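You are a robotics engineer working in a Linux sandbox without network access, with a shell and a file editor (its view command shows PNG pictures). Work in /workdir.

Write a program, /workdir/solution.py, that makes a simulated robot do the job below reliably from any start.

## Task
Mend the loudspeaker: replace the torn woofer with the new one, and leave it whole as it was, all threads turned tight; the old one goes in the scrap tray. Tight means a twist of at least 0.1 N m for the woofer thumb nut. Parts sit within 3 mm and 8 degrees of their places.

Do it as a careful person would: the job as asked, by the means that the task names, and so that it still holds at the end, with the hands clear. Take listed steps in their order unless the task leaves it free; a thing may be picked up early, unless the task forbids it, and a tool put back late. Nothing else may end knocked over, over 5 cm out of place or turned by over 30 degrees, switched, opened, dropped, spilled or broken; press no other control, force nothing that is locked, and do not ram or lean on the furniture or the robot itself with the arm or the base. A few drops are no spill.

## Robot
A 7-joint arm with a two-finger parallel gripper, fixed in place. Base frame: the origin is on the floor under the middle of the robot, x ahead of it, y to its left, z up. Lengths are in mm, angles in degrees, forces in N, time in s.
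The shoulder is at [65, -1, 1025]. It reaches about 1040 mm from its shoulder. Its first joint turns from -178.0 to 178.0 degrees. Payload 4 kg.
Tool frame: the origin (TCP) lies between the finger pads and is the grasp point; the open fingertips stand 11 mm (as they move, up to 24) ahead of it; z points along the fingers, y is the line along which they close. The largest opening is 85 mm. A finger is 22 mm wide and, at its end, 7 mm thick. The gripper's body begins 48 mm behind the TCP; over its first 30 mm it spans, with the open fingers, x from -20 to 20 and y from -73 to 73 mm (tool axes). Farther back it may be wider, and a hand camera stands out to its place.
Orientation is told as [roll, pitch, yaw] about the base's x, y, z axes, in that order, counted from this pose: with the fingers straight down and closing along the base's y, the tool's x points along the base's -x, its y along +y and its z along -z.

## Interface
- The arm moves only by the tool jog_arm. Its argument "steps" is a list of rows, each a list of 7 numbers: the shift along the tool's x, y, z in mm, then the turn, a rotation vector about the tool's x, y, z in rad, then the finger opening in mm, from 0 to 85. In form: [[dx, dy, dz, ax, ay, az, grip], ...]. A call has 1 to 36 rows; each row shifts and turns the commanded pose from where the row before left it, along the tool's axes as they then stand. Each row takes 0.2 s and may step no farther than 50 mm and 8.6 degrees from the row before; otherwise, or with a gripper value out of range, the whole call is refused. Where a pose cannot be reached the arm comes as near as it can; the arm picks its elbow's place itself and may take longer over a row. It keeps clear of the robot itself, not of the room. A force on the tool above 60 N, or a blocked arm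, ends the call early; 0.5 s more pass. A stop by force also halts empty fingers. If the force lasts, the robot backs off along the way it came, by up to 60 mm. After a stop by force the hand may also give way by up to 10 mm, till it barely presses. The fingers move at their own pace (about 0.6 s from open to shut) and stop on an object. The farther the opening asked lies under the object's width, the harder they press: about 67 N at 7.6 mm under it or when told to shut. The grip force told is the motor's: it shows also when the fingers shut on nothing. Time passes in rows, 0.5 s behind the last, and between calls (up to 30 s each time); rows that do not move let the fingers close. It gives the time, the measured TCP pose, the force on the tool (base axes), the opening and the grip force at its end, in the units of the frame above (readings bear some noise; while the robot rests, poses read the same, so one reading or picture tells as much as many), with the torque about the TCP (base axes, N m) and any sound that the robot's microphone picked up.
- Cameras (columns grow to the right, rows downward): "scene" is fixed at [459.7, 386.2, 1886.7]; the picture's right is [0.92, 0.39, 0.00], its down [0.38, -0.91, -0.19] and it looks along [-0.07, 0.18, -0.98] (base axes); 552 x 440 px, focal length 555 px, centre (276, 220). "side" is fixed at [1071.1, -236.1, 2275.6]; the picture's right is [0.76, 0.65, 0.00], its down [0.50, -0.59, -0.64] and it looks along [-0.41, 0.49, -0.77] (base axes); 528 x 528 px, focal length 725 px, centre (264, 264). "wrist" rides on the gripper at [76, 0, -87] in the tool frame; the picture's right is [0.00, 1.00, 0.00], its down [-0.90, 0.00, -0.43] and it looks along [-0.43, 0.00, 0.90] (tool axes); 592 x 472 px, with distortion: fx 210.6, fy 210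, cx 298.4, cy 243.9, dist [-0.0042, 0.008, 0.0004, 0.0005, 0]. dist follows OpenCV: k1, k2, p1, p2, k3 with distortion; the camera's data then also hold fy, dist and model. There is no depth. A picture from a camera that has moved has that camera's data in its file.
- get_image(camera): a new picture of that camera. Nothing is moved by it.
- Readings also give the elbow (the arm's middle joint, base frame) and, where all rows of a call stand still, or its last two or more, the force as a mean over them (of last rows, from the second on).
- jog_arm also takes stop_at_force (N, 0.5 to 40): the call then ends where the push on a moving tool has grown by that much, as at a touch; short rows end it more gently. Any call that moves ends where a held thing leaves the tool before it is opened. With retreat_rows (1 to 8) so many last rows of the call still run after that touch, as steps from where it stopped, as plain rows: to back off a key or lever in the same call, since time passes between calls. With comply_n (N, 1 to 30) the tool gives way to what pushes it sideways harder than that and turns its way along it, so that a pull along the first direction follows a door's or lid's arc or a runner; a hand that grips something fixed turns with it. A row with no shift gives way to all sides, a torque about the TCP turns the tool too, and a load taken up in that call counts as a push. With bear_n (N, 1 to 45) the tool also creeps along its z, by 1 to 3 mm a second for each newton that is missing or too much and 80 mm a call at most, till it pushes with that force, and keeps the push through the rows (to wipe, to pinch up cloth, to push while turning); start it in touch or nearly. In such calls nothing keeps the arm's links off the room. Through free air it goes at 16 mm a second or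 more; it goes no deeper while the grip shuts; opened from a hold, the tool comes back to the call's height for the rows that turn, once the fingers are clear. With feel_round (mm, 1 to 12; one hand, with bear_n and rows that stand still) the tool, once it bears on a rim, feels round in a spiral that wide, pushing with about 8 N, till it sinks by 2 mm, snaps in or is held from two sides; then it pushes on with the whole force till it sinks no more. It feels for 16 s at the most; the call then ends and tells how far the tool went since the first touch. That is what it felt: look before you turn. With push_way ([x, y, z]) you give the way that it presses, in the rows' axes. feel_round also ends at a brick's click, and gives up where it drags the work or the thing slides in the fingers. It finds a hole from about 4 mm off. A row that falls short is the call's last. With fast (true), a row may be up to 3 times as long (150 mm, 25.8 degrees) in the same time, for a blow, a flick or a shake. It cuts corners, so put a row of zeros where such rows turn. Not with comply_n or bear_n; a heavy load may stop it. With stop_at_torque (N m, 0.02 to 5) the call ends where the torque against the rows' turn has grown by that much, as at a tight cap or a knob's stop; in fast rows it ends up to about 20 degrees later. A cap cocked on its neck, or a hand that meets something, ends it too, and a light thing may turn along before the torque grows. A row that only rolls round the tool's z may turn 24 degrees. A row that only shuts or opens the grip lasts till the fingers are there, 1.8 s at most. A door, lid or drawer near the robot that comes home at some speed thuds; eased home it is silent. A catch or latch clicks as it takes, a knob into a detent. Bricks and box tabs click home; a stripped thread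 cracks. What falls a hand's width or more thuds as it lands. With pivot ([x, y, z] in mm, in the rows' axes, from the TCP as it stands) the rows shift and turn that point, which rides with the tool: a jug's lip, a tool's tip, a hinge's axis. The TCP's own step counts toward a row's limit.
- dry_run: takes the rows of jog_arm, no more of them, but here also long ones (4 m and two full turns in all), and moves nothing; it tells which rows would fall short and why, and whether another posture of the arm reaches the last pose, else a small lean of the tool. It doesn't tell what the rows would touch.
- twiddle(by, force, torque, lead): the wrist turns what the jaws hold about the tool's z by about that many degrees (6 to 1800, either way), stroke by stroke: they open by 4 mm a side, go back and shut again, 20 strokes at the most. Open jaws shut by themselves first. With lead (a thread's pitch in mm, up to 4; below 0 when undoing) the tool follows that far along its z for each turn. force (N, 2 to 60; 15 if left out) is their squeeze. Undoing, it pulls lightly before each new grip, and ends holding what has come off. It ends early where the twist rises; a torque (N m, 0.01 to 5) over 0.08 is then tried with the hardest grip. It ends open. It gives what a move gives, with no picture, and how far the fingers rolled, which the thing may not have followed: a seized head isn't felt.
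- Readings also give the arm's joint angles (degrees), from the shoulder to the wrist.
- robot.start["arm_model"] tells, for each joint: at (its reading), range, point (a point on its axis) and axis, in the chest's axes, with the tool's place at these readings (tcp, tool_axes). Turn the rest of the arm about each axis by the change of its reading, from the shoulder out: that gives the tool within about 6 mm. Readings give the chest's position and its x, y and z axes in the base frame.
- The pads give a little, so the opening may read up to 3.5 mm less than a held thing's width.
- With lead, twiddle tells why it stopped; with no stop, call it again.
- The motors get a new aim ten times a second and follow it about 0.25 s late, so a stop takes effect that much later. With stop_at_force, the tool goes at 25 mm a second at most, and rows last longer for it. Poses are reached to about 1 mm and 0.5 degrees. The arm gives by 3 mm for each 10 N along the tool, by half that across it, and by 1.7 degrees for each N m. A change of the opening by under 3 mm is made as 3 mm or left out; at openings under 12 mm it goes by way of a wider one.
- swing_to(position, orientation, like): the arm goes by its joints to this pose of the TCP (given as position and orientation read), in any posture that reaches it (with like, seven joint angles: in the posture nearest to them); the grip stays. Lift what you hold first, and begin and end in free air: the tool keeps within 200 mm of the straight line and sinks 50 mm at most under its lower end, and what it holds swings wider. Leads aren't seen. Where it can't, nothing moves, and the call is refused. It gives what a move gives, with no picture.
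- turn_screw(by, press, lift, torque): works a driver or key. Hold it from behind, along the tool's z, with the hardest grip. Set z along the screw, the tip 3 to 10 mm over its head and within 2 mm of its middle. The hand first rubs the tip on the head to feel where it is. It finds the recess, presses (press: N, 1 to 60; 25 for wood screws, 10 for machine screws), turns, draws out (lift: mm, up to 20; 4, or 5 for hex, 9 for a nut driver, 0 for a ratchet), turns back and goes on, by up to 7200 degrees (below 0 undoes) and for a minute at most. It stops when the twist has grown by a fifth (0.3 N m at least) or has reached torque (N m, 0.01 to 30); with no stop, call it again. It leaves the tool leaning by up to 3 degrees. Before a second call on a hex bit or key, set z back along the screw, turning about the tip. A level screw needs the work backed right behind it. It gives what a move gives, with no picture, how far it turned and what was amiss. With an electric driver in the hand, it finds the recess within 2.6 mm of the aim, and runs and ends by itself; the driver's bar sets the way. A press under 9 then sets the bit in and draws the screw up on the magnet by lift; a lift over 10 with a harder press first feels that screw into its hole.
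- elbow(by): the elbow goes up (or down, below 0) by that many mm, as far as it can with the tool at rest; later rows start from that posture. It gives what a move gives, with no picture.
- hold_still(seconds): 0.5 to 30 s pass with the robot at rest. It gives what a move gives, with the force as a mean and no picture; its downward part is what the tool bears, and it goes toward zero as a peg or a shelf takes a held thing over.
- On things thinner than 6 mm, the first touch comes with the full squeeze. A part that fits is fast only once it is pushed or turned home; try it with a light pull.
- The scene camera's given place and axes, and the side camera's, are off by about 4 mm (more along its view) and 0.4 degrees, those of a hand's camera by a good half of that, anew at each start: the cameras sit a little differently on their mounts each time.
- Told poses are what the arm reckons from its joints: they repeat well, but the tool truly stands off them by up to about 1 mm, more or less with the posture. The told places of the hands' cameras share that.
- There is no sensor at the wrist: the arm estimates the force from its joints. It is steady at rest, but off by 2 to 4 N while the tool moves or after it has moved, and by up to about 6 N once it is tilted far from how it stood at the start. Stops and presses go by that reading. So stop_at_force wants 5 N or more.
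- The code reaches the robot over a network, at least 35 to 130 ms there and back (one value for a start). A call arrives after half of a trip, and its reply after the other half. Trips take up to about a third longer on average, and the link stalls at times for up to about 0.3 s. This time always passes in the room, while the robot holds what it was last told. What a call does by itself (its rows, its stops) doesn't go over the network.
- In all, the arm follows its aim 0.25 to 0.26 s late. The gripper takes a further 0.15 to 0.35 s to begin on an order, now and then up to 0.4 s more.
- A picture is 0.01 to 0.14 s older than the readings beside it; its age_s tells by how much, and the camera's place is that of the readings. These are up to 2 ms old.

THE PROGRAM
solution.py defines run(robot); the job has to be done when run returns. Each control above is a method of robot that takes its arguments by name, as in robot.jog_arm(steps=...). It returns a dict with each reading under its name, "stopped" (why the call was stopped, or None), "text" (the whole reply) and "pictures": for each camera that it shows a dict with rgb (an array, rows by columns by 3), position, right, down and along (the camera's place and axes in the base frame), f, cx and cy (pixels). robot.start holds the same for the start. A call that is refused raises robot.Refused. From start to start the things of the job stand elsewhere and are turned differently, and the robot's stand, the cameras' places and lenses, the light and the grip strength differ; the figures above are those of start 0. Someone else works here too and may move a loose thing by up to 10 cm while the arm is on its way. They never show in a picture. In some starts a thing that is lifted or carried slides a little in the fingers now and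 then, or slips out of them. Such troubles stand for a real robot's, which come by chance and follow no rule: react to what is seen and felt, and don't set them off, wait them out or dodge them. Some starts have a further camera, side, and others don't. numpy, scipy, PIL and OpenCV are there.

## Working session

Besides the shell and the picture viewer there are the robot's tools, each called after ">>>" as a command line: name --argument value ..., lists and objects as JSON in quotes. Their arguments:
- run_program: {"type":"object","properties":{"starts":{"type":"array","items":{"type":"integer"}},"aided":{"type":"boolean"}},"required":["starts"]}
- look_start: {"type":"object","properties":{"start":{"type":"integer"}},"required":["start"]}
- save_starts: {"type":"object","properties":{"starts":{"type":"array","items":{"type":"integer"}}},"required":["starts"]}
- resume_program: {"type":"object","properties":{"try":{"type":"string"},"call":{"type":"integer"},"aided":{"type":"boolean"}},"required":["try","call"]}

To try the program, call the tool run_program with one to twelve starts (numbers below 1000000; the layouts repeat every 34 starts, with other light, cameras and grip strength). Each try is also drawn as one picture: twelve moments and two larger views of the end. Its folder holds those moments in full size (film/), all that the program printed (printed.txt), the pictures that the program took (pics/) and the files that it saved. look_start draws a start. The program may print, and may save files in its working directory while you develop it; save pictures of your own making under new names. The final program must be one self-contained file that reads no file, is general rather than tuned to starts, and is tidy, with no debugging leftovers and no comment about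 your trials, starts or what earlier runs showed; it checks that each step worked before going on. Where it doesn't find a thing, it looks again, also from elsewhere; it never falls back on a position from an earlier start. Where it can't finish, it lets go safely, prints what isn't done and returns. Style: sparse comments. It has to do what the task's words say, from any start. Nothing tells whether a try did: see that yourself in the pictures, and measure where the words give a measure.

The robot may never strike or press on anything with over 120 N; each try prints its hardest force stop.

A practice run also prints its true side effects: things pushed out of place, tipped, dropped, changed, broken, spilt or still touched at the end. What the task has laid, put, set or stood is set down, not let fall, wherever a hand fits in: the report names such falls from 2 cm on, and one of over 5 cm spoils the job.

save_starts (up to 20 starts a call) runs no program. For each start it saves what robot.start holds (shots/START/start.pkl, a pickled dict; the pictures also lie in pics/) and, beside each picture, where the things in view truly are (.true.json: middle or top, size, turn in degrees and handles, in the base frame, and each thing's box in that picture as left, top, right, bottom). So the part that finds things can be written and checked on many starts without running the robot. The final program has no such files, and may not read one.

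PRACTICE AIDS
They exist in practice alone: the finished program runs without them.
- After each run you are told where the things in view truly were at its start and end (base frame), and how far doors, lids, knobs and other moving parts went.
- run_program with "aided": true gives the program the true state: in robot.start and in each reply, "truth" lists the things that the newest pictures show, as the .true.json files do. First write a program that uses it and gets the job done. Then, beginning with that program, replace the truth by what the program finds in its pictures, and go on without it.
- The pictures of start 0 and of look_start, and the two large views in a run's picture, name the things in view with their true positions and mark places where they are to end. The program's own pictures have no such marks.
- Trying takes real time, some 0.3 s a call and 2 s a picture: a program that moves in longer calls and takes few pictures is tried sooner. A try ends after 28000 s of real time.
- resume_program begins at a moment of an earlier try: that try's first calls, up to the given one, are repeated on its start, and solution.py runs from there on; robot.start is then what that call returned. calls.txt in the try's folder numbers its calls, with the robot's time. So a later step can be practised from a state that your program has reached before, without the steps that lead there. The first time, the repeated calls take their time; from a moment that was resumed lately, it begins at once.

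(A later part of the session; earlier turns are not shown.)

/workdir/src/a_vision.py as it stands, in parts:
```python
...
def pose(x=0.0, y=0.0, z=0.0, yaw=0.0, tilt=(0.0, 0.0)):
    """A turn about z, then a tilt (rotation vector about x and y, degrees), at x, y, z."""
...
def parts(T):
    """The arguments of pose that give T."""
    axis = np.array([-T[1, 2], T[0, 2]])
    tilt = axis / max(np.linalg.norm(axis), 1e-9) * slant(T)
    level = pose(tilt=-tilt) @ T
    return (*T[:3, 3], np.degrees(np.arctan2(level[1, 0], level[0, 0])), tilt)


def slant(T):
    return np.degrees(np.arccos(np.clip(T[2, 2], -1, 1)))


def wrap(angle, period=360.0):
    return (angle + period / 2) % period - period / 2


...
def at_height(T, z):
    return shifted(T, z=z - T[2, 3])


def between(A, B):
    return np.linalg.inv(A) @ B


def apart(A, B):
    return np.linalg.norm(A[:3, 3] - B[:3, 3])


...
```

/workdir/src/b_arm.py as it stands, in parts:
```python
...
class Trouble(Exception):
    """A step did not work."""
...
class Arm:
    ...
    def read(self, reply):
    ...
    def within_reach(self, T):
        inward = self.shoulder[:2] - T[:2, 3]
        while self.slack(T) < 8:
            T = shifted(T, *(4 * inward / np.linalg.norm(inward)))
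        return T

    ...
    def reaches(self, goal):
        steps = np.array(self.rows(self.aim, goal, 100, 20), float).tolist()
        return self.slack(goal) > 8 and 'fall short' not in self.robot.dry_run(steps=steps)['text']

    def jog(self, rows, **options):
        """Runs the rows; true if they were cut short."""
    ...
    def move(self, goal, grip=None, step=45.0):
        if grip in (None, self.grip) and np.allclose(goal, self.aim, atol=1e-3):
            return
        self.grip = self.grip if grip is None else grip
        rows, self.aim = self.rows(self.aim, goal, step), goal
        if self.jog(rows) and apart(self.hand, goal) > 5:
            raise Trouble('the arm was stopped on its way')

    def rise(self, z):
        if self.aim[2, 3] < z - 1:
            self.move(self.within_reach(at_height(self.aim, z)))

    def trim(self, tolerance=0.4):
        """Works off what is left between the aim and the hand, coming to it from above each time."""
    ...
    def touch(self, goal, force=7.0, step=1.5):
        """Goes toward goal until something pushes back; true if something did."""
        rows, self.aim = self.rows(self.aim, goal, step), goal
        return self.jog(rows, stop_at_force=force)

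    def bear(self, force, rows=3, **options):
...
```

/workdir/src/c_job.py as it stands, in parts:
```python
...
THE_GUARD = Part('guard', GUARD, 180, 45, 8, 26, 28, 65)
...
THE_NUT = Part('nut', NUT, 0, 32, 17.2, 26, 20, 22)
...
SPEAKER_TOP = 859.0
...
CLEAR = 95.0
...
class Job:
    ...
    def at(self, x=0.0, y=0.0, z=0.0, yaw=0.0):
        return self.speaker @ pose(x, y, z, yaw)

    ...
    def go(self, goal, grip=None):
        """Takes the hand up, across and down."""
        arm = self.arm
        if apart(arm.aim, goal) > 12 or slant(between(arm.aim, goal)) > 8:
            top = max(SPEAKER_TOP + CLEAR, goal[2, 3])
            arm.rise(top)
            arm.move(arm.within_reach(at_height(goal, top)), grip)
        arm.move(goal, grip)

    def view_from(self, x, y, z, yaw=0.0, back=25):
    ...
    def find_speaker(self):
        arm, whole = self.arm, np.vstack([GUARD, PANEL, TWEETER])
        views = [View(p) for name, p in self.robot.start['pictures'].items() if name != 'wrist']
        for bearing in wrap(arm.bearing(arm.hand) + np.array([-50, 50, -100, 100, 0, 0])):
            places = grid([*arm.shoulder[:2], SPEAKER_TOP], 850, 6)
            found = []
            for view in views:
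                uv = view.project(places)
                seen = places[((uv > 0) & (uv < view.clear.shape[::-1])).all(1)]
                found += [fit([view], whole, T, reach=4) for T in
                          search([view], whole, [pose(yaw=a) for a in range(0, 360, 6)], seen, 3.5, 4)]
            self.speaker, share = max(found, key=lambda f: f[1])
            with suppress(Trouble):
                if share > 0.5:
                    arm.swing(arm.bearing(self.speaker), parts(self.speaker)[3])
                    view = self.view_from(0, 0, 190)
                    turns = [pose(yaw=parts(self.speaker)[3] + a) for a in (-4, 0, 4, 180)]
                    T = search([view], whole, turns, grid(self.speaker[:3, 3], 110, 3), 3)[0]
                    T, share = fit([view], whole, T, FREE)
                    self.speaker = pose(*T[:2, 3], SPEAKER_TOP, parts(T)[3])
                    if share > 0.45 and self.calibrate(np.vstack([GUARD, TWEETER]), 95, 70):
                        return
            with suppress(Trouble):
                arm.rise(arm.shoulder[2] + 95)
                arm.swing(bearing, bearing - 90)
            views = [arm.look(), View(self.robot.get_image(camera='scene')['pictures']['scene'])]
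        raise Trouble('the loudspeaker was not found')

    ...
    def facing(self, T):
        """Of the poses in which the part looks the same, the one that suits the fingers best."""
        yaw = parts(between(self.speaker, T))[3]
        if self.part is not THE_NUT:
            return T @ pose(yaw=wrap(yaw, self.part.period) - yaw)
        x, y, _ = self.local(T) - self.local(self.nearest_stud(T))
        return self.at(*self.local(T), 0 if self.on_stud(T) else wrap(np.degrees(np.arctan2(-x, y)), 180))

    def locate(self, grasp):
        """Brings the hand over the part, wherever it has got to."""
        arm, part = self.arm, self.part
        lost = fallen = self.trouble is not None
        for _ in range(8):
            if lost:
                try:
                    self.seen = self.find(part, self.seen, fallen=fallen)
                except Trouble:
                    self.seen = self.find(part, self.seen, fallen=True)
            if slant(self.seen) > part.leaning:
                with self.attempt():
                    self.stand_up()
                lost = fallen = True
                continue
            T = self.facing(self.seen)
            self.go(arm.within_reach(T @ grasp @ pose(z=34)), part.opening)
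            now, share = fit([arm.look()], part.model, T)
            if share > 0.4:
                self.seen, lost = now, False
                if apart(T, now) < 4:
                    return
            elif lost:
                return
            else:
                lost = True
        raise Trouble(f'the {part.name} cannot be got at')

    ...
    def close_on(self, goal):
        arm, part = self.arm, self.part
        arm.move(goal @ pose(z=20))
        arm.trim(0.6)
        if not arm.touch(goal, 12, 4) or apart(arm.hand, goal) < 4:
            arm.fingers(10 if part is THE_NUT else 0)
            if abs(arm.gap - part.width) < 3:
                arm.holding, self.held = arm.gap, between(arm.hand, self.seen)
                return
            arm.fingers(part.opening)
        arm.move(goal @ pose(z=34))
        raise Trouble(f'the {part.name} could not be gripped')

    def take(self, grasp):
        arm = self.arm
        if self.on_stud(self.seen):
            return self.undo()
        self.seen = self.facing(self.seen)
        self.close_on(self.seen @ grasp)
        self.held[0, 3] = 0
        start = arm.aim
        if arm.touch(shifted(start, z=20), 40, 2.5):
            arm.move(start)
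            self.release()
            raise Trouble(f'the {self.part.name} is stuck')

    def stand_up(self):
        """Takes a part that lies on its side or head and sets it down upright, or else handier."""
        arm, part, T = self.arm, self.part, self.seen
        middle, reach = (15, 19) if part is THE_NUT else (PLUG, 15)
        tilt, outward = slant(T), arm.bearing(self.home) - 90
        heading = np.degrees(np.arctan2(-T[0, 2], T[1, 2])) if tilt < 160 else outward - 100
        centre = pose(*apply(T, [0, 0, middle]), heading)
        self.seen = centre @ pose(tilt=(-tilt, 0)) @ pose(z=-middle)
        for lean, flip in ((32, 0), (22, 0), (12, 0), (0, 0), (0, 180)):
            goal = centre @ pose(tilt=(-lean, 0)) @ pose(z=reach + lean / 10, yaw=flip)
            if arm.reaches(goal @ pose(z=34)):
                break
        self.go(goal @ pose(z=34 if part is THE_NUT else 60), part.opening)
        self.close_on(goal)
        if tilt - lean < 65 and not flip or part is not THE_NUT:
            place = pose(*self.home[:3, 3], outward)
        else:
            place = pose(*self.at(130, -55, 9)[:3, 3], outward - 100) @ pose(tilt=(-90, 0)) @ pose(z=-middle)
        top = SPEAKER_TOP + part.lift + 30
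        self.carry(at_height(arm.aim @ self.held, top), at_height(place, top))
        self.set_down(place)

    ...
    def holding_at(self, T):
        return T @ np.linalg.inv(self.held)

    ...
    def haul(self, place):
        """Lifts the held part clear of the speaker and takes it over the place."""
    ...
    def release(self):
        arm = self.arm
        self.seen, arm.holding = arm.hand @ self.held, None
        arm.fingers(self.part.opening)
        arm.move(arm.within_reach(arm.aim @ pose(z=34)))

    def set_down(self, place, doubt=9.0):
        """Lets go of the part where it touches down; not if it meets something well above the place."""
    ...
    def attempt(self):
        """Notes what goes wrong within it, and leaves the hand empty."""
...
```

```bash
cd /workdir && cat src/a_vision.py && cat dev/tail.py && cat dev/x2.py && cat dev/build.sh
```

```text
"""Replace the torn woofer of a loudspeaker.

Poses are 4x4 matrices in the base frame. The speaker's frame lies on its top, in the middle of the
woofer, with x toward the tweeter; a fitted guard and a fitted woofer have that same frame. The
hand's frame lies at the TCP: the fingers close along x, the camera is toward y, and z points back.
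"""
from collections import namedtuple
from contextlib import contextmanager, suppress
from functools import partial

import cv2
import numpy as np
from scipy.optimize import minimize
from scipy.spatial.transform import Rotation


def pose(x=0.0, y=0.0, z=0.0, yaw=0.0, tilt=(0.0, 0.0)):
    """A turn about z, then a tilt (rotation vector about x and y, degrees), at x, y, z."""
    T = np.eye(4)
    T[:3, :3] = (Rotation.from_rotvec([*tilt, 0], degrees=True)
                 * Rotation.from_rotvec([0, 0, yaw], degrees=True)).as_matrix()
    T[:3, 3] = x, y, z
    return T


def parts(T):
    """The arguments of pose that give T."""
    axis = np.array([-T[1, 2], T[0, 2]])
    tilt = axis / max(np.linalg.norm(axis), 1e-9) * slant(T)
    level = pose(tilt=-tilt) @ T
    return (*T[:3, 3], np.degrees(np.arctan2(level[1, 0], level[0, 0])), tilt)


def slant(T):
    return np.degrees(np.arccos(np.clip(T[2, 2], -1, 1)))


def wrap(angle, period=360.0):
    return (angle + period / 2) % period - period / 2


def apply(T, points):
    return np.asarray(points, float) @ T[:3, :3].T + T[:3, 3]


def shifted(T, x=0.0, y=0.0, z=0.0):
    return pose(x, y, z) @ T


def at_height(T, z):
    return shifted(T, z=z - T[2, 3])


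def between(A, B):
    return np.linalg.inv(A) @ B


def apart(A, B):
    return np.linalg.norm(A[:3, 3] - B[:3, 3])


# ---------------------------------------------------------------- the parts' outlines
# A row is a point of an edge: place, outward normal, height of the wall under it, +1 where the
# inside is the brighter side and -1 where it is the darker, and the colour channel that shows it.

GREY, YELLOW, RED = range(3)
CORNERS = [(1, 1), (1, -1), (-1, -1), (-1, 1)]
STUD = 52.0


def edge_rows(xy, z, out, wall, sign, channel):
    n = len(xy)
    return np.column_stack([xy, np.full(n, z), np.broadcast_to(out, (n, 2)), np.zeros(n),
                            np.tile([wall, sign, channel], (n, 1))])


def ring(x, y, z, radius, n, wall=0.0, sign=1, channel=GREY):
    """A round edge; a radius below zero makes it a hole's."""
    a = (np.arange(n) + 0.5) * 2 * np.pi / n
    out = np.column_stack([np.cos(a), np.sin(a)])
    return edge_rows([x, y] + radius * out, z, out, wall, sign, channel)


def side(a, b, z, n, wall=0.0, sign=1, channel=GREY):
    """A straight edge with the inside on its left."""
    d = np.subtract(b, a)
    xy = a + d * (np.arange(n)[:, None] + 0.5) / n
    return edge_rows(xy, z, [d[1], -d[0]] / np.linalg.norm(d), wall, sign, channel)


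def box(x0, x1, y0, y1, z, nx, ny, **kind):
    c = [(x0, y0), (x1, y0), (x1, y1), (x0, y1)]
    return np.vstack([side(c[i], c[(i + 1) % 4], z, (nx, ny)[i % 2], **kind) for i in range(4)])


TWEETER = ring(130, 0, 3.3, 31.4, 40)
PANEL = box(-88, 168, -83, 83, 0, 30, 16, sign=-1, channel=RED)
SOCKETS = np.vstack([ring(76 * a, 80 * b, 5.2, r, 16) for a, b in CORNERS for r in (7.4, -4.2)])
SPEAKER = np.vstack([TWEETER, PANEL, SOCKETS])
GUARD = np.vstack([box(x - 4, x + 4, -73, 73, 37.7, 0, 16, wall=7.7) for x in (-76, -38, 0, 38, 76)]
                  + [box(-81, 81, y - 5, y + 5, 37.7, 20, 2, wall=7.7) for y in (-80, 80)])
FLANGE = np.vstack([box(-63, 63, -63, 63, 3, 12, 12), ring(0, 0, 11, 52.3, 40, wall=8, sign=-1),
                    ring(0, 0, 11, -43.7, 40, wall=7, sign=-1)]
                   + [ring(STUD * a, STUD * b, 3, -3.5, 10) for a, b in CORNERS])
CONE = ring(0, 0, 11, -43.7, 40, wall=7, sign=-1, channel=YELLOW)
NUT = np.vstack([ring(0, 0, 20, 8.9, 24), ring(0, 0, 20, -2.5, 12)])
NUT_BODY = [np.vstack([ring(0, 0, z + dz, r, 12)[:, :3] for dz in (0, 10)]) for z, r in ((0, 5.8), (10, 8.5))]
TRAY = box(-83, 83, -83, 83, 20, 16, 16, wall=20, channel=RED)


def moved(model, T):
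    return np.column_stack([apply(T, model[:, :3]), model[:, 3:6] @ T[:3, :3].T, model[:, 6:]])


def outline(model, T, eye):
    """Points, outward normals and tangents of a model at T, as its outline shows from eye."""
    P, out = apply(T, model[:, :3]), model[:, 3:6] @ T[:3, :3].T
    faces_eye = ((eye - P) * out).sum(1) > 0
    return P - np.outer(model[:, 6] * faces_eye, T[:3, 2]), out, np.cross(T[:3, 2], out)


# ---------------------------------------------------------------- pictures

def camera_pose(picture):
    return np.vstack([np.column_stack([picture[k] for k in ('right', 'down', 'along', 'position')]), [0, 0, 0, 1]])


def finger_tip(gap):
    return np.interp(gap, [26, 40, 60, 85], [24, 22.3, 19, 11])


class View:
    """A picture without lens distortion. Those of the wrist camera know the hand's pose too."""

    def __init__(self, picture, hand=None, lens=None, gap=None):
        self.K = np.array([[picture['f'], 0, picture['cx']],
                           [0, picture.get('fy', picture['f']), picture['cy']], [0, 0, 1]], float)
        rgb = np.sqrt(np.asarray(picture['rgb'], np.float32) / 255)
        self.clear = np.ones(rgb.shape[:2], np.uint8)
        if picture.get('dist') is not None:
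            dist = np.array(picture['dist'], float)
            rgb, self.clear = cv2.undistort(rgb, self.K, dist), cv2.undistort(self.clear, self.K, dist)
        r, g, b = cv2.split(rgb)
        self.image = cv2.merge([(r + g + b) / 3, (r + g) / 2 - b, r - g])
        self.told = camera_pose(picture) if hand is None else hand @ lens
        self.camera, self.hand = self.told, hand
        self.clear = cv2.erode(self.clear, np.ones((7, 7), np.uint8), borderValue=0)
        if hand is not None:
            self.mask_gripper(gap)

    def mask_gripper(self, gap):
        x, tip = gap / 2, -finger_tip(gap)
        hulls = [[(w, y, z) for w in (-45, 45) for y in (-30, 26) for z in (48, 80)]]
        for s in (-1, 1):
            hulls.append([(s * w, y, z) for w in (x - 1, x + 12) for y in (-14, 16) for z in (tip, 60)])
            hulls.append([(s * w, y, z) for y in (-17, 17)
                          for w, z in ((x, tip + 40), (x + 24, tip + 34), (82, 64), (x, 75))])
        for hull in hulls:
            self.hide(apply(self.hand, hull))

    def fill(self, image, points, value):
        cv2.fillConvexPoly(image, cv2.convexHull((16 * self.project(points)).astype(np.int32)), value, shift=4)

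    def hide(self, points):
        self.fill(self.clear, points, 0)

    def brass(self):
        """From 1 where the colour is that of brass to -1 where it is not; glare tells little."""
        grey, yellow, red = cv2.split(self.image)
        hue = cv2.GaussianBlur((yellow - red / 2) / (grey + 0.1), (0, 0), 0.7)
        return np.where(grey > 0.88, 0.2, np.clip((hue - 0.25) / 0.07, -1, 1)).astype(np.float32) * self.clear

    def mounted(self, error):
        """The camera's pose, given the error of its mount (mm and degrees, hand axes)."""
        R = self.hand[:3, :3]
        camera = shifted(self.told, *(R @ error[:3]))
        camera[:3, :3] = Rotation.from_rotvec(R @ error[3:], degrees=True).as_matrix() @ camera[:3, :3]
        return camera

    def project(self, points, camera=None):
        camera = self.camera if camera is None else camera
        q = (points - camera[:3, 3]) @ camera[:3, :3] @ self.K.T
        return q[..., :2] / np.maximum(q[..., 2:], 1.0)

    def sample(self, image, uv):
        uv = uv.astype(np.float32)
        return cv2.remap(image, uv[..., 0], uv[..., 1], cv2.INTER_LINEAR)

    def edge_maps(self, centre, half, cell, spread, channels):
        """Per channel and direction, how clearly an edge runs there on the level plane through centre."""
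        g = np.arange(-half, half + cell, cell)
        uv = self.project(np.dstack([*np.meshgrid(g, g), np.zeros((len(g),) * 2)]) + centre)
        plan, clear = self.sample(self.image, uv), self.sample(self.clear, uv) > 0
        maps = np.zeros((3, 16, len(g), len(g)), np.float32)
        reach = np.ones((2 * int(round(spread / cell)) + 1,) * 2, np.uint8)
        for c in channels:
            smooth = cv2.GaussianBlur(plan[..., c], (0, 0), 0.8)
            gy, gx = np.gradient(smooth)
            size = np.sqrt(gx ** 2 + gy ** 2 + 0.008 ** 2)
            for k in range(16):
                fall = -(gx * np.cos(k * np.pi / 8) + gy * np.sin(k * np.pi / 8)) / size
                best = cv2.dilate((np.clip(fall, 0, 1) ** 4 * clear).astype(np.float32), reach)
                maps[c, k] = np.where(clear, cv2.GaussianBlur(best, (0, 0), 0.6 * spread / cell), 0.25)
        return maps

    def find_edges(self, model, T, reach):
        """Looks across each point of the outline for its edge, up to reach pixels away."""
        P, out, along = outline(model, T, self.camera[:3, 3])
        uv = self.project(P)
        tangent = self.project(P + 0.3 * along) - uv
        tangent /= np.maximum(np.linalg.norm(tangent, axis=1, keepdims=True), 1e-9)
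        normal = tangent[:, ::-1] * [1, -1]
        normal *= np.sign(((self.project(P + 0.3 * out) - uv) * normal).sum(1, keepdims=True))
        s, rows = np.arange(-reach - 1, reach + 1.1, 0.5), np.arange(len(P))
        across = uv[:, None] + normal[:, None] * s[:, None]
        profile = sum(self.sample(self.image, across + k * tangent[:, None]) for k in (-1, 0, 1)) / 3
        profile = profile[rows, :, model[:, 8].astype(int)] * model[:, 7:8]
        fall, s = profile[:, :-2] - profile[:, 2:], s[2:-2]
        before, at, after = fall[:, :-2], fall[:, 1:-1], fall[:, 2:]
        peak = at * ((at >= before) & (at > after))
        i = np.argmax(peak * np.exp(-0.5 * (s / reach) ** 2), 1)
        a, b, c = before[rows, i], at[rows, i], after[rows, i]
        offset = np.clip(s[i] + 0.25 * (a - c) / np.minimum(a - 2 * b + c, -1e-6), -reach, reach)
        visible = self.sample(self.clear, uv[:, None])[:, 0] > 0
        weight = visible * np.clip((peak[rows, i] - 0.01) / 0.03, 0, 1)
        return apply(np.linalg.inv(T), P), uv + normal * offset[:, None], normal, weight, offset, visible


def search(views, model, turns, places, spread, keep=1):
    """Tries each of the turns at each of the places; gives the poses whose outlines match best."""
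    places = np.asarray(places, np.float32)
    model = model[::max(1, len(model) // 90)]
    centre = (places.min(0) + places.max(0)) / 2 + [0, 0, np.median(model[:, 2])]
    half = np.ptp(places[:, :2], axis=0).max() / 2 + 1.3 * np.abs(model[:, :2]).max() + 10
    cell, channel = spread / 2, model[:, 8].astype(int)
    score = np.zeros((len(turns), len(places)), np.float32)
    for view in views:
        maps, eye = view.edge_maps(centre, half, cell, spread, set(channel)), view.camera[:3, 3]
        n = maps.shape[-1]
        origin = ((eye - centre)[:2] + half) / cell + 0.5
        for i, turn in enumerate(turns):
            P, out, along = outline(model, shifted(turn, *places.mean(0)), eye)
            ray = P - eye
            normal = np.cross(along, ray)[:, :2]
            normal *= (np.sign((np.cross(along, ray) * out).sum(1)) * model[:, 7])[:, None]
            layer = channel * 16 + np.round(np.arctan2(normal[:, 1], normal[:, 0]) * 8 / np.pi).astype(int) % 16
            x, y, z = (np.add.outer(places[:, k] - places[:, k].mean(), ray[:, k].astype(np.float32))
                       for k in range(3))
            scale = np.float32((centre[2] - eye[2]) / cell) / np.minimum(z, -1)
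            u, v = (np.clip(q * scale + np.float32(o), 0, n - 1).astype(np.int32) for q, o in zip((x, y), origin))
            score[i] += maps.ravel()[(layer * n + v) * n + u].mean(1)
    best = []
    for index in np.argsort(-score, axis=None)[:400 * keep]:
        T = shifted(turns[index // len(places)], *places[index % len(places)])
        if all(apart(T, B) > 4 * spread or np.abs(T[:3, :3] - B[:3, :3]).max() > 0.4 for B in best):
            best.append(T)
            if len(best) == keep:
                break
    return best


def grid(centre, half, step, heights=(0,)):
    g = np.arange(-(half // step), half // step + 1) * step
    return np.array([(x, y, z) for x in g for y in g for z in heights if np.hypot(x, y) <= half]) + centre


LEVEL = (50, 50, 1e-3, 1e-3, 1e-3, 20)
FREE = (50, 50, 20, 10, 10, 20)


def fit(views, model, start, leeway=LEVEL, reach=5, mount=None):
    """Pulls the model onto the pictures' edges; leeway is the doubt in each of its six freedoms.

    Gives the pose and the share of the outline that matches. With mount, the error of the wrist
    camera's mount is solved for as well and written back into it.
    """
    def place(x):
        return start @ pose(*x[:3], x[5], x[3:5])

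    def misses(x):
        T = place(x)
        return np.concatenate([
            ((view.project(apply(T, P), None if mount is None else view.mounted(x[6:])) - uv) * normal).sum(1)
            for view, (P, uv, normal, *_) in zip(views, found)])

    x, doubt = np.zeros(6), np.array(leeway, float)
    if mount is not None:
        x, doubt = np.r_[x, mount], np.r_[doubt, 3, 3, 4, 0.3, 0.3, 0.3]
    for width in (*np.geomspace(reach, 2, 6), 2, 2):
        found = [view.find_edges(model, place(x), round(width)) for view in views]
        weight = np.concatenate([f[3] for f in found])
        for _ in range(2):
            r = misses(x)
            J = np.column_stack([misses(x + 1e-3 * d) - r for d in np.eye(len(x))]) / 1e-3
            w = weight / (1 + (r / (0.25 * width)) ** 2)
            x = x - np.linalg.solve(J.T @ (J * w[:, None]) + np.diag(doubt ** -2.0), J.T @ (w * r) + x / doubt ** 2)
        if mount is not None:
            mount[:] = x[6:]
            for view in views:
                view.camera = view.mounted(mount)
    hits = (weight * (np.abs(misses(x)) < 1.0)).sum()
    return place(x), hits / max(sum(f[5].sum() for f in found), 0.5 * len(views) * len(model))


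def fit_loose_nut(views, places):
    """The pose of a nut lying any way up near one of the places, and how well brass fills it."""
    maps = [view.brass() for view in views]
    blobs = sum(view.sample(cv2.GaussianBlur(m, (0, 0), 4.5), view.project(places)[None])
                for view, m in zip(views, maps))
    middle = places[np.argmax(blobs)]

    def place(x):
        return pose(*middle + x[:3], tilt=6 * x[3:]) @ pose(z=-11)

    def cover(x):
        T, brass, area = place(x), 0, 1
        for view, m in zip(views, maps):
            mask = np.zeros(m.shape, np.uint8)
            for body in NUT_BODY:
                view.fill(mask, apply(T, body), 1)
            n = cv2.countNonZero(mask)
            brass, area = brass + n * cv2.mean(m, mask)[0], area + n
        return brass, area

    def refine(x, step, calls):
        simplex = np.vstack([x, x + step * np.eye(5)])
        return minimize(lambda x: -cover(x)[0], x, method='Nelder-Mead',
                        options={'initial_simplex': simplex, 'maxfev': calls})

    tilts = [(0, 0), (30, 0)] + [(14 * np.cos(a), 14 * np.sin(a)) for a in np.arange(8) * np.pi / 4]
    x = min((refine(np.array([0, 0, 0, *tilt]), 4, 150) for tilt in tilts), key=lambda r: r.fun).x
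    x = refine(x, 1.5, 200).x
    return place(x), np.divide(*cover(x))


# ======== development harness (not part of the program) ========
import pickle as _pk, traceback as _tb, functools as _ft
_LOG = open('log.txt', 'w', buffering=1)
_J = {'job': None, 'n': 0}
def _log(*a): _LOG.write(' '.join(str(x) for x in a) + '\n')
_STD = ('time_s','position','orientation','force','ft_torque','finger_gap','finger_force','joint angles','elbow','chest','joints allow','mean force')
def _sh(T, rel=True):
    j = _J['job']
    if rel and j is not None and j.speaker is not None: T = between(j.speaker, T)
    p = parts(T); return '(%.1f %.1f %.1f y%.1f t%.1f,%.1f)' % (*p[:4], *p[4])
def _fmt(x):
    if isinstance(x, np.ndarray) and x.shape == (4, 4): return _sh(x)
    if isinstance(x, Part): return x.name
    if isinstance(x, np.ndarray): return 'arr%d' % len(x) if x.size > 8 else str(np.round(x, 2))
    if isinstance(x, (tuple, list)): return '[' + ' '.join(_fmt(y) for y in x[:6]) + ']'
    if isinstance(x, (float, np.floating)): return '%.2f' % x
    if isinstance(x, View): return 'v%s' % getattr(x, 'n', '')
    return str(x)[:40]
class _Proxy:
    def __init__(s, r): s.r, s.start, s.Refused = r, r.start, r.Refused
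    def __getattr__(s, name):
        def f(**kw):
            _J['n'] += 1
            try: rep = getattr(s.r, name)(**kw)
            except s.r.Refused as e:
                _log('  #%d' % _J['n'], name, 'REFUSED', e); raise
            if name == 'dry_run': _log('  #%d dry' % _J['n'], rep['text'][:200].replace('\n', ' ')); return rep
            if name == 'get_image': H = _J['job'].arm.hand
            else: H = pose(*rep['position']); H[:3, :3] = Rotation.from_euler('xyz', rep['orientation'], degrees=True).as_matrix(); H = H @ pose(yaw=90)
            ex = [x[:150] for x in rep['text'].split('\n') if not x.startswith(_STD)]
            o = ' '.join('%s=%s' % (k, _fmt(v)) for k, v in kw.items() if k != 'steps')
            j = _J['job']
            if name == 'get_image':
                _log('  #%d' % _J['n'], 'PIC', kw['camera'])
                if j is not None:
                    p = dict(rep['pictures'][kw['camera']]); p['jpg'] = cv2.imencode('.png', p.pop('rgb')[..., ::-1])[1]
                    p.update(hand=H, lens=j.arm.lens, gap=j.arm.gap, mount=j.arm.mount.copy(), speaker=j.speaker, truth=rep.get('truth'))
                    _pk.dump(p, open('v%d.pkl' % _J['n'], 'wb'))
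                    if rep.get('truth') and j.speaker is not None:
                        _log('     truth', ' '.join('%s%s/%d' % (t['name'].split()[0][:3] if 'nut' not in t['name'] else 'nut', tuple(int(round(c)) for c in apply(np.linalg.inv(j.speaker), t['centre'])), t['tilt']) for t in rep['truth'] if 'centre' in t and 'tilt' in t and any(w in t['name'] for w in ('woofer', 'guard', 'tray'))).replace(', ', ','))
            else:
                _log('  #%d' % _J['n'], name[:3], len(kw.get('steps', [])), o, 't%.0f' % rep['time_s'], _sh(H), 'F', rep['force'], 'Tz', rep['ft_torque'][2], 'gap', rep['finger_gap'], rep['finger_force'], 'j7', rep['joint angles'][6], 'ez%d' % rep['elbow'][2], ex or '')
            return rep
        return f
def _wrap(f, name, pre):
    @_ft.wraps(f)
    def g(*a, **k):
        args = ' '.join(_fmt(x) for x in a if not isinstance(x, (Job, Arm)))
        if pre:
            _log('>', name, args, '#%d' % _J['n'])
            if _J['job'] is not None: _pk.dump({k: v for k, v in vars(_J['job']).items() if k not in ('robot', 'arm', 'part', 'trouble')} | {'arm': {k: v for k, v in vars(_J['job'].arm).items() if k not in ('robot', 'reply')}}, open('state%d.pkl' % _J['n'], 'wb'))
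        try: r = f(*a, **k)
        except Trouble as e:
            _log('! ', name, type(e).__name__, e); raise
        if r is not None or not pre: _log('   =', name, args if not pre else '', '->', _fmt(r), ('mount ' + _fmt(k['mount'])) if 'mount' in k else '', 'held ' + _sh(_J['job'].held, False) if name in ('check_grip', 'take') else 'seen ' + _sh(_J['job'].seen) if name == 'locate' else '')
        return r
    return g
_STEPS = ('find_speaker', 'remove_guard', 'remove_nut', 'scrap_woofer', 'fit_woofer', 'fit_nut', 'fit_guard')
for _n in _STEPS: setattr(Job, _n, _wrap(getattr(Job, _n), _n, True))
for _n in ('calibrate', 'track_speaker', 'spot', 'spot_fallen', 'spot_nut', 'find', 'take', 'check_grip', 'set_down', 'seat', 'stand_up', 'locate', 'undo', 'tighten', 'put_back', 'bring'):
    if hasattr(Job, _n): setattr(Job, _n, _wrap(getattr(Job, _n), _n, False))
_fit0 = fit
def fit(views, model, start, *a, **k):
    r = _fit0(views, model, start, *a, **k)
    _log('     fit', len(views), 'views', len(model), _sh(r[0]), 'q%.2f' % r[1], ('mount ' + _fmt(k['mount'])) if 'mount' in k else '')
    return r
_init0 = Job.__init__
def _init(self, robot):
    _init0(self, robot); _J['job'] = self
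Job.__init__ = _init
_run0 = run
def run(robot):
    try: _run0(_Proxy(robot))
    except Exception: _log(_tb.format_exc()); print(_tb.format_exc()[-600:])


# experiment: injected drops
_rng = np.random.default_rng(int(np.random.SeedSequence().entropy % 1000000))
_haul0 = Job.haul
_ARM = {'on': False}
def _haul(self, place):
    if not _ARM['on']: return _haul0(self, place)
    _ARM['on'] = False
    arm = self.arm; T = arm.aim @ self.held; top = SPEAKER_TOP + self.part.lift
    self.carry(at_height(T, top)); A = at_height(T, top); f = _rng.uniform(*_ARM['f']); B = at_height(_ARM.get('to', place), top)
    a = _rng.uniform(0, 6.28); t = _rng.uniform(*_ARM['tilt'])
    self.carry(pose(*(A[:3, 3] * (1 - f) + B[:3, 3] * f + [0, 0, t / 8]), parts(A)[3], (t * np.cos(a), t * np.sin(a))))
    _log('INJECT', self.part.name, _sh(arm.hand @ self.held))
    arm.holding = None; arm.fingers(self.part.opening + 6); raise Dropped('injected')
Job.haul = _haul
def _run0(robot):
    job = Job(robot); job.find_speaker()
    _ARM.update(on=True, f=(0.1, 1.0), tilt=(0, 5))
    job.remove_guard()
    c = CORNERS[_rng.integers(4)]
    job.remove_nut(c)
    for i in range(5):
        _ARM.update(on=True, f=(0, 1.0), tilt=(25, 40), to=job.at(STUD * c[0], STUD * c[1]))
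        job.remove_nut(c)
    job.fit_nut(c)
    print('done')
#!/bin/bash
# build.sh [final | extra files...]
cd /workdir
cat src/a_vision.py src/b_arm.py src/c_job.py > solution.py
if [ "$1" != final ]; then cat dev/tail.py "$@" >> solution.py; fi
python3 -c "import ast;ast.parse(open('solution.py').read())" && wc -l solution.py
```

```bash
cd /workdir && ls runs/015* | head -30; cat dev/dg.py
```

```text
runs/015_start11:
calls.txt
film
film.png
log.txt
pics
printed.txt
solution.py
state0.pkl
state13.pkl
v10.pkl
v101.pkl
v104.pkl
v108.pkl
v116.pkl
v120.pkl
v123.pkl
v127.pkl
v13.pkl
v135.pkl
v139.pkl
v142.pkl
v146.pkl
v155.pkl
v159.pkl
v162.pkl
v166.pkl
v17.pkl
v22.pkl
v27.pkl
import sys,re
L=open(sys.argv[1]+'/log.txt').read().split('\n'); frm=sys.argv[2] if len(sys.argv)>2 else '> '; n=int(sys.argv[3]) if len(sys.argv)>3 else 40
i=next(k for k,l in enumerate(L) if frm in l); out=[]; last=set(); call=''; fitl=''
for k,l in enumerate(L):
    m=re.match(r'\s+#(\d+) ',l)
    if m: call=m.group(1)
    t=l.strip()
    if t.startswith('truth'):
        cur=t.split()[1:]; P=lambda s:(s[:3],[int(x) for x in re.findall(r'-?\d+',s)])
        new=[c for c in cur if not any(P(c)[0]==P(o)[0] and max(abs(a-b) for a,b in zip(P(c)[1],P(o)[1]))<3 for o in last)]
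        last={o for o in last if P(o)[0]=='nut' and o in cur or not any(P(c)[0]==P(o)[0] for c in new) or P(o)[0]=='nut' and len(last)<9}|set(new)
        if new and k>i: out.append(f'{call} TRUE '+' '.join(new))
        continue
    if k<i: continue
    if t.startswith('fit'): fitl=t.split()[-1]
    if t.startswith(('INJECT','>')): out.append(t)
    elif t.startswith('!'):
        if not out[-1].startswith(call+' !'): out.append(call+' '+t)
    elif t.startswith('= spot') and not (t.startswith('= spot ') and L[k+1].strip().startswith('= spot_f')): out.append(call+' '+t.split()[1]+' '+t.split('->')[1].strip())
    elif t.startswith('= locate'): out.append(call+' loc '+t.split('seen')[1]+' '+fitl)
    elif t.startswith(('= check_grip','= stand_up','= put_back','= tighten')): out.append(call+' '+t[2:].replace(' -> None','')[:70])
    elif m and ('dry' in t and 'short' in t): out.append(t[:150])
    elif m and ('out of reach' in t or 'stopped' in t and 'as much as was asked' not in t and 'twi' not in t or 'stop_at_force=12' in t and 'stopped' in t or 'REFUSED' in t or 'stop_at_force=40' in t and 'stopped' in t):
        out.append(re.sub(r'Tz \S+ |stopped in |; the commanded.*|the force on the tool ','',t)[:230])
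print('\n'.join(out[:n]))
```

```bash
cd /workdir && for s in 5 20; do echo "== $s"; python3 dev/dg.py runs/015_start$s INJECT 30 | cut -c1-220; cat runs/015_start$s/printed.txt | tail -3 | cut -c1-200; done
```

```text
== 5
INJECT guard (-46.7 -0.7 28.3 y-0.1 t0.5,0.2)
39 TRUE spe(-48,0,14)/4
45 spot_fallen [(-47.7 -0.7 -5.0 y0.1 t-0.0,-3.5) 0.77]
49 loc  (-47.7 -0.8 -5.0 y0.0 t-0.0,-3.5) q0.81
64 TRUE spe(-455,-54,-85)/3
64 loc  (-455.9 -55.0 -104.5 y0.5 t-0.0,-0.0) q0.53
> remove_nut [1 -1] #79
87 loc  (52.1 -52.0 3.0 y0.0 t-0.0,-0.0) q0.92
119 TRUE nut(79,-41,10)/0
119 loc  (78.9 -41.1 0.0 y-79.9 t-0.0,0.0) q0.85
> remove_nut [1 -1] #119
129 loc  (78.6 -41.0 0.0 y-77.9 t-0.0,0.0) q0.83
INJECT nut (55.7 -50.5 24.7 y-67.4 t-26.8,-22.2)
144 TRUE nut(68,-35,9)/90
154 spot_nut [(58.2 -38.8 9.0 y45.1 t-29.8,84.6) 0.71]
#164 jog 16  t315 (72.4 -54.2 76.2 y-33.1 t43.3,-20.1) F [-1.0, -2.3, 0.4] gap 17.2 30.8 j7 -7.2 ez1435 ['out of reach, approached as far as the arm can: row 15 (row 15: joint 4 at its end (1 is at the shoulder); short b
#165 jog 9 stop_at_force=12 t316 (72.3 -54.3 75.7 y-33.1 t43.5,-20.5) F [0.0, -2.6, 0.9] gap 17.2 30.8 j7 1.3 ez1432 ['out of reach, approached as far as the arm can: row 1 (row 1: joint 4 at its end (1 is at the shoulde
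165 stand_up 
#167 jog 2  t320 (72.8 -53.8 62.4 y-32.9 t43.4,-20.2) F [-0.9, -2.1, 1.5] gap 17.2 31.0 j7 61.4 ez1304 ['out of reach, approached as far as the arm can: row 1 (row 1: joint 4 at its end (1 is at the shoulder); short by 8
#168 jog 36 stop_at_force=10 t321 (73.8 -51.7 52.9 y-32.9 t42.8,-20.1) F [-0.6, -2.5, 1.5] gap 17.2 30.9 j7 62.8 ez1287 ['out of reach, approached as far as the arm can: row 3 (row 3: joint 4 at its end (1 is at the shou
#170 jog 1  t323 (71.6 -57.9 61.3 y-33.0 t42.4,-19.7) F [1.0, -2.4, 0.9] gap 26.4 0.0 j7 62.3 ez1309 ['out of reach, approached as far as the arm can: row 1 (row 1: joint 4 at its end (1 is at the shoulder); short by 23.
170 put_back 
175 TRUE nut(78,-39,10)/0
185 spot_nut [(77.3 -38.3 1.0 y45.1 t0.7,-0.9) 0.87]
190 loc  (78.0 -38.4 1.0 y-53.9 t-0.0,0.0) q0.78
204 TRUE nut(79,-42,10)/0
204 loc  (79.1 -42.1 0.0 y-60.7 t0.0,0.0) q0.87
> remove_nut [1 -1] #204
214 loc  (79.2 -42.3 0.0 y-60.6 t0.0,0.0) q0.86
INJECT nut (69.7 -45.1 24.9 y-70.4 t37.1,4.6)
    raise Trouble(f'the {part.name} cannot be got at')
<run_path>.Trouble: the nut cannot be got at

== 20
INJECT guard (-177.8 -0.4 28.3 y-0.3 t-0.5,3.0)
41 TRUE spe(-193,-12,-54)/20
47 spot_fallen [(-199.5 -13.0 -72.3 y4.0 t-1.1,19.9) 0.79]
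51 loc  (-199.4 -13.0 -72.4 y4.0 t-1.1,19.9) q0.81
#55 jog 6 stop_at_force=12 t100 (-178.7 -10.9 -20.8 y3.7 t-0.7,19.4) F [-1.0, -2.9, 4.1] gap 26.4 0.0 j7 25.6 ez1320 ["row 6: changed by as much as was asked
56 !  take Trouble the guard could not be gripped
67 spot_fallen [(-200.6 -12.4 -72.6 y3.8 t-1.2,19.7) 0.77]
71 loc  (-200.6 -12.3 -72.6 y3.7 t-1.2,19.7) q0.81
#74 jog 6 stop_at_force=12 t142 (-179.6 -10.4 -20.4 y3.6 t-0.7,19.3) F [-0.4, -3.4, 1.4] gap 25.5 0.0 j7 21.3 ez1316 ["row 6: changed by as much as was asked
75 !  take Trouble the guard could not be gripped
86 spot_fallen [(-200.0 -11.6 -72.2 y4.0 t-1.2,20.1) 0.79]
90 loc  (-200.0 -11.7 -72.2 y3.9 t-1.2,20.1) q0.81
#93 jog 5 stop_at_force=12 t185 (-179.0 -8.8 -19.9 y3.7 t-0.8,19.5) F [0.0, -2.3, 2.5] gap 26.0 0.1 j7 20.8 ez1315 ["row 5: changed by as much as was asked
94 !  take Trouble the guard could not be gripped
105 spot_fallen [(-199.5 -10.7 -72.2 y4.1 t-1.2,20.1) 0.79]
109 loc  (-199.4 -10.8 -72.2 y4.0 t-1.2,20.1) q0.79
#113 jog 6 stop_at_force=12 t231 (-178.2 -8.3 -20.7 y4.1 t-0.7,19.7) F [0.3, -1.8, 1.4] gap 26.0 0.1 j7 21.0 ez1314 ["row 6: changed by as much as was asked
114 !  take Trouble the guard could not be gripped
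125 spot_fallen [(-199.9 -10.2 -72.4 y4.4 t-1.2,19.9) 0.79]
129 loc  (-200.0 -10.0 -72.4 y4.3 t-1.2,19.9) q0.80
#132 jog 5 stop_at_force=12 t273 (-178.3 -7.5 -20.7 y4.0 t-0.6,19.3) F [0.3, -1.1, 2.0] gap 25.5 0.1 j7 20.4 ez1314 ["row 5: changed by as much as was asked
133 !  take Trouble the guard could not be gripped
137 TRUE spe(-193,-9,-54)/20
144 spot_fallen [(-200.0 -9.8 -72.4 y4.5 t-1.3,20.0) 0.80]
148 loc  (-199.8 -9.8 -72.5 y4.4 t-1.3,20.0) q0.82
#152 jog 6 stop_at_force=12 t316 (-178.7 -7.4 -20.6 y4.2 t-0.8,19.3) F [-1.8, -2.3, 4.0] gap 26.4 0.0 j7 20.0 ez1313 ["row 6: changed by as much as was asked
153 !  take Trouble the guard could not be gripped
164 spot_fallen [(-200.4 -9.4 -72.4 y5.1 t-1.6,19.9) 0.79]
168 loc  (-200.5 -9.3 -72.4 y5.0 t-1.6,19.9) q0.80
168 !  bring Trouble the guard could not be gripped
    raise Trouble(cause or f'the {part.name} does not stay in place')
<run_path>.Trouble: the guard could not be gripped
```

```bash
cd /workdir && python3 - <<'EOF'
import re
def sub(path, a, b):
    s = open(path).read(); assert s.count(a) == 1, (path, a, s.count(a)); open(path, 'w').write(s.replace(a, b))
B, C = 'src/b_arm.py', 'src/c_job.py'
sub(B, '''        if self.aim[2, 3] < z - 1:
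            self.move(self.within_reach(at_height(self.aim, z)))
''', '''        if self.aim[2, 3] < z - 1:
            upright = self.aim if slant(self.aim) < 30 else pose(*parts(self.aim)[:4])
            self.move(self.within_reach(at_height(upright, z)))
''')
sub(B, '''        return self.jog(rows, stop_at_force=force)
''', '''        cut = self.jog(rows, stop_at_force=force)
        if cut and not self.reply['stopped'] and apart(self.hand, goal) > 5:
            raise Trouble('the arm does not reach')
        return bool(self.reply['stopped'])
''')
sub(C, '''        if apart(arm.aim, goal) > 12 or slant(between(arm.aim, goal)) > 8:
            top = max(SPEAKER_TOP + CLEAR, goal[2, 3])
            arm.rise(top)
            arm.move(arm.within_reach(at_height(goal, top)), grip)
        arm.move(goal, grip)
''', '''        if apart(arm.aim, goal) < 12 and slant(between(arm.aim, goal)) < 8:
            return arm.move(goal, grip)
        top = max(SPEAKER_TOP + CLEAR, goal[2, 3])
        arm.rise(top)
        arm.move(arm.within_reach(at_height(goal, top)), grip)
        if goal[2, 3] < top and arm.touch(goal, 15, 10):
            arm.rise(top)
            raise Trouble('something is in the way of the hand')
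''')
sub(C, '''        self.close_on(self.seen @ grasp)
''', '''        propped = self.part is THE_GUARD and slant(self.seen) > 8
        self.close_on(self.seen @ grasp @ pose(z=8 * propped))
''')
sub(C, '''        if tilt - lean < 65 and not flip or part is not THE_NUT:
            place = pose(*self.home[:3, 3], outward)
        else:
            place = pose(*self.at(130, -55, 9)[:3, 3], outward - 100) @ pose(tilt=(-90, 0)) @ pose(z=-middle)
        top = SPEAKER_TOP + part.lift + 30
''', '''        places = [pose(*self.home[:3, 3], outward + a) for a in (55, -55, 30, -30, 75, -75, 0)]
        places.sort(key=lambda place: wrap(parts(place)[3] - heading + flip) * wrap(outward - heading + flip) > 0)
        if part is THE_NUT:
            places *= tilt - lean < 65 and not flip
            places += [pose(*self.at(130, -55, 9)[:3, 3], outward - 70) @ pose(tilt=(-90, 0)) @ pose(z=-middle)]
        place = next((place for place in places if arm.reaches(self.holding_at(place))), None)
        if place is None:
            self.release()
            raise Trouble(f'the {part.name} cannot be stood up')
        top = SPEAKER_TOP + part.lift + 30
''')
sub(C, '''        places.sort(key=lambda place: wrap(parts(place)[3] - heading + flip) * wrap(outward - heading + flip) > 0)
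''', '')
sub(C, '''        with suppress(Trouble):
            self.set_down(self.haul(self.home))
        self.seen = arm.hand @ self.held
        with suppress(Trouble):
            if arm.holding:
''', '''        with suppress(Trouble):
            if self.set_down(self.haul(self.home)):
                return
        self.seen = arm.hand @ self.held
        with suppress(Dropped):
            if arm.holding:
''')
sub(C, "else outward - 100\n", "else outward - 70\n")
EOF
grep -n "stopped" runs/014_start22/log.txt | head -5 | cut -c1-300; grep -h "stop_at_force" runs/014_start22/log.txt | head -4 | cut -c1-400; cat dev/mock.py | head -80
```

```text
59:  #31 jog 14 stop_at_force=7.00 t48 (-412.5 -53.2 -56.4 y0.0 t-0.0,0.5) F [-2.7, -1.6, 0.7] Tz 0.1 gap 8.0 49.1 j7 -47.9 ["stopped in row 9: the force on the tool changed by as much as was asked; the commanded pose now lies on the row's line, as far along as the tool got"]
110:  #72 jog 7 stop_at_force=7.00 t183 (-78.3 -42.1 32.3 y151.6 t0.1,0.3) F [-0.6, -0.9, 1.6] Tz 0.1 gap 17.2 17.6 j7 117.3 ["stopped in row 6: the force on the tool changed by as much as was asked; the commanded pose now lies on the row's line, as far along as the tool got"]
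147:  #104 jog 7 stop_at_force=7.00 t304 (79.1 42.3 32.6 y146.6 t0.1,0.0) F [-3.7, -2.0, 2.3] Tz 0.2 gap 17.2 17.6 j7 137.3 ["stopped in row 5: the force on the tool changed by as much as was asked; the commanded pose now lies on the row's line, as far along as the tool got"]
185:  #137 jog 7 stop_at_force=7.00 t434 (-79.0 41.8 32.9 y161.8 t-0.2,-0.0) F [-1.3, -0.7, 0.9] Tz 0.2 gap 18.0 21.9 j7 131.0 ["stopped in row 6: the force on the tool changed by as much as was asked; the commanded pose now lies on the row's line, as far along as the tool got"]
221:  #168 jog 7 stop_at_force=7.00 t554 (79.3 -42.0 32.3 y145.3 t0.1,-0.1) F [-3.5, -1.7, 1.6] Tz 0.06 gap 17.6 18.5 j7 129.6 ["stopped in row 5: the force on the tool changed by as much as was asked; the commanded pose now lies on the row's line, as far along as the tool got"]
  #25 jog 4 stop_at_force=12 t37 (-0.2 1.0 45.1 y0.0 t-0.0,0.4) F [-1.8, -1.4, 1.2] Tz 0.03 gap 26.0 0.0 j7 18.9 
  #31 jog 14 stop_at_force=7.00 t48 (-412.5 -53.2 -56.4 y0.0 t-0.0,0.5) F [-2.7, -1.6, 0.7] Tz 0.1 gap 8.0 49.1 j7 -47.9 ["stopped in row 9: the force on the tool changed by as much as was asked; the commanded pose now lies on the row's line, as far along as the tool got"]
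  #72 jog 7 stop_at_force=7.00 t183 (-78.3 -42.1 32.3 y151.6 t0.1,0.3) F [-0.6, -0.9, 1.6] Tz 0.1 gap 17.2 17.6 j7 117.3 ["stopped in row 6: the force on the tool changed by as much as was asked; the commanded pose now lies on the row's line, as far along as the tool got"]
  #104 jog 7 stop_at_force=7.00 t304 (79.1 42.3 32.6 y146.6 t0.1,0.0) F [-3.7, -2.0, 2.3] Tz 0.2 gap 17.2 17.6 j7 137.3 ["stopped in row 5: the force on the tool changed by as much as was asked; the commanded pose now lies on the row's line, as far along as the tool got"]
import pickle,numpy as np,os,json,sys
os.makedirs('/tmp/mock',exist_ok=True); os.chdir('/tmp/mock')
for f in os.listdir('.'): os.remove(f)
G={}; exec(open('/workdir/solution.py').read(),G); pose,FLIP,Rotation=G['pose'],G['FLIP'],G['Rotation']
S=pickle.load(open('/workdir/shots/0/start.pkl','rb')); TR=json.load(open('/workdir/shots/0/pics/000_scene.true.json'))['things']
class Refused(Exception): pass
class R:
    start=S; Refused=Refused
    def __init__(s): s.H=pose(*S['position'],90); s.gap=85; s.t=0
    def rep(s,text=''):
        s.t+=1; e=Rotation.from_matrix((s.H@pose(yaw=-90))[:3,:3]).as_euler('xyz',degrees=True); az=np.degrees(np.arctan2(s.H[1,3],s.H[0,3]-60))
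        return dict(elbow=[0,0,0],position=list(s.H[:3,3]),orientation=list(e),force=[0,0,0],ft_torque=[0,0,0],finger_gap=s.gap,finger_force=0,time_s=s.t,text=text,stopped=None,**{'joint angles':[0]*6+[round(G['wrap'](180-az+e[2]),1)]})
    def jog_arm(s,steps,**k):
        assert 1<=len(steps)<=36; json.dumps(steps); json.dumps(k); f=3 if k.get('fast') else 1
        for r in steps:
            assert np.linalg.norm(r[:3])<=50*f and np.degrees(np.linalg.norm(r[3:6]))<=8.6*f and 0<=r[6]<=85,r
            D=np.eye(4); D[:3,3]=r[:3]; D[:3,:3]=Rotation.from_rotvec(r[3:6]).as_matrix(); s.H=s.H@FLIP@D@FLIP
            w=G['_J']['job'].part.width if G['_J']['job'].part else 0
            if r[6]>=w: s.gap=r[6]
            elif s.gap>23 or r[6]>0: s.gap=w
        return s.rep('heard: snap' if 'bear_n' in k else '')
    def swing_to(s,position,orientation,like): json.dumps([position,orientation,like]); s.H=pose(*position,orientation[2]+90); return s.rep()
    def hold_still(s,seconds): return s.rep()
    def twiddle(s,**k): json.dumps(k); return s.rep('stopped: the twist at the wrist rose to the torque asked for')
    def dry_run(s,steps): json.dumps(steps); return dict(text='every row is in reach',stopped=None)
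    def get_image(s,camera): return dict(pictures={camera:S['pictures'][camera]},text='',stopped=None,truth=TR)
real=dict(fit=G.get('_fit0',G['fit']),search=G['search'])
def fit(views,model,start,*a,**k):
    r=real['fit'](views,model,start,*a,**{**k,**({'mount':k['mount'].copy()} if 'mount' in k else {})}); return r if views[0].hand is None else (start,.9)
def search(views,model,turns,places,*a,**k):
    r=real['search'](views,model,turns,places,*a,**k); return r if views[0].hand is None else [G['shifted'](turns[1 if len(turns)==4 else 0],*np.mean(places,0))]
G['_fit0' if '_fit0' in G else 'fit']=fit; G['search']=search
r0=G['fit_loose_nut']
def fl(v,p):
    r0(v,p); j=G['_J']['job']; k=len(G.setdefault('_k',[])); G['_k'].append(0); return G['at_height'](pose(*j.seen[:3,3],tilt=[(80,0),(180,0),(0,0)][k%3]),859),.9
G['fit_loose_nut']=fl
G['run'](R())
```

```bash
cd /workdir && python3 - <<'EOF'
def sub(path, a, b):
    s = open(path).read(); assert s.count(a) == 1, (path, a, s.count(a)); open(path, 'w').write(s.replace(a, b))
B, C = 'src/b_arm.py', 'src/c_job.py'
sub(C, '''            if slant(self.seen) > part.leaning:
                with self.attempt():
                    self.stand_up()
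                lost = fallen = True
                continue
            T = self.facing(self.seen)
            self.go(arm.within_reach(T @ grasp @ pose(z=34)), part.opening)
''', '''            T, toppled = self.facing(self.seen), slant(self.seen) > part.leaning
            with self.attempt():
                if toppled:
                    self.stand_up()
                else:
                    self.go(arm.within_reach(T @ grasp @ pose(z=34)), part.opening)
            if toppled or self.trouble:
                lost = fallen = True
                continue
''')
sub(C, "if apart(arm.aim, goal) < 12 and", "if apart(arm.aim, goal) < 20 and")
sub(C, '''        arm.move(goal @ pose(z=20))
        arm.trim(0.6)
''', '''        self.go(goal @ pose(z=20), part.opening)
        arm.trim(0.6)
''')
sub(C, '''        self.go(goal @ pose(z=34 if part is THE_NUT else 60), part.opening)
        self.close_on(goal)
''', '''        self.go(goal @ pose(z=34), part.opening)
        self.close_on(goal)
''')
EOF
dev/build.sh && time python3 dev/mock.py && tail -3 /tmp/mock/log.txt | cut -c1-200
```

```text
1082 solution.py
The loudspeaker is mended.
   = locate (-226.3 -590.7 -814.0 y-0.1 t-0.0,0.0) -> None  seen (0.0 -0.0 0.0 y0.0 t-0.0,0.0)
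   = bring guard (-416.0 -55.0 -104.5 y0.0 t-0.0,0.0) (-416.0 -55.0 -104.5 y0.0 t-0.0,0.0) <function Job.fit_guard.<locals>.deliver 3 -> (0.0 -0.0 0.0 y0.0 t-0.0,0.0)  
  #479 jog 2  t421 (0.0 -0.0 150.0 y-0.0 t0.0,0.0) F [0, 0, 0] Tz 0 gap 26.0 0 j7 15.7 ez0 ['']
real	0m6.799s
user	0m6.930s
sys	0m0.392s
```

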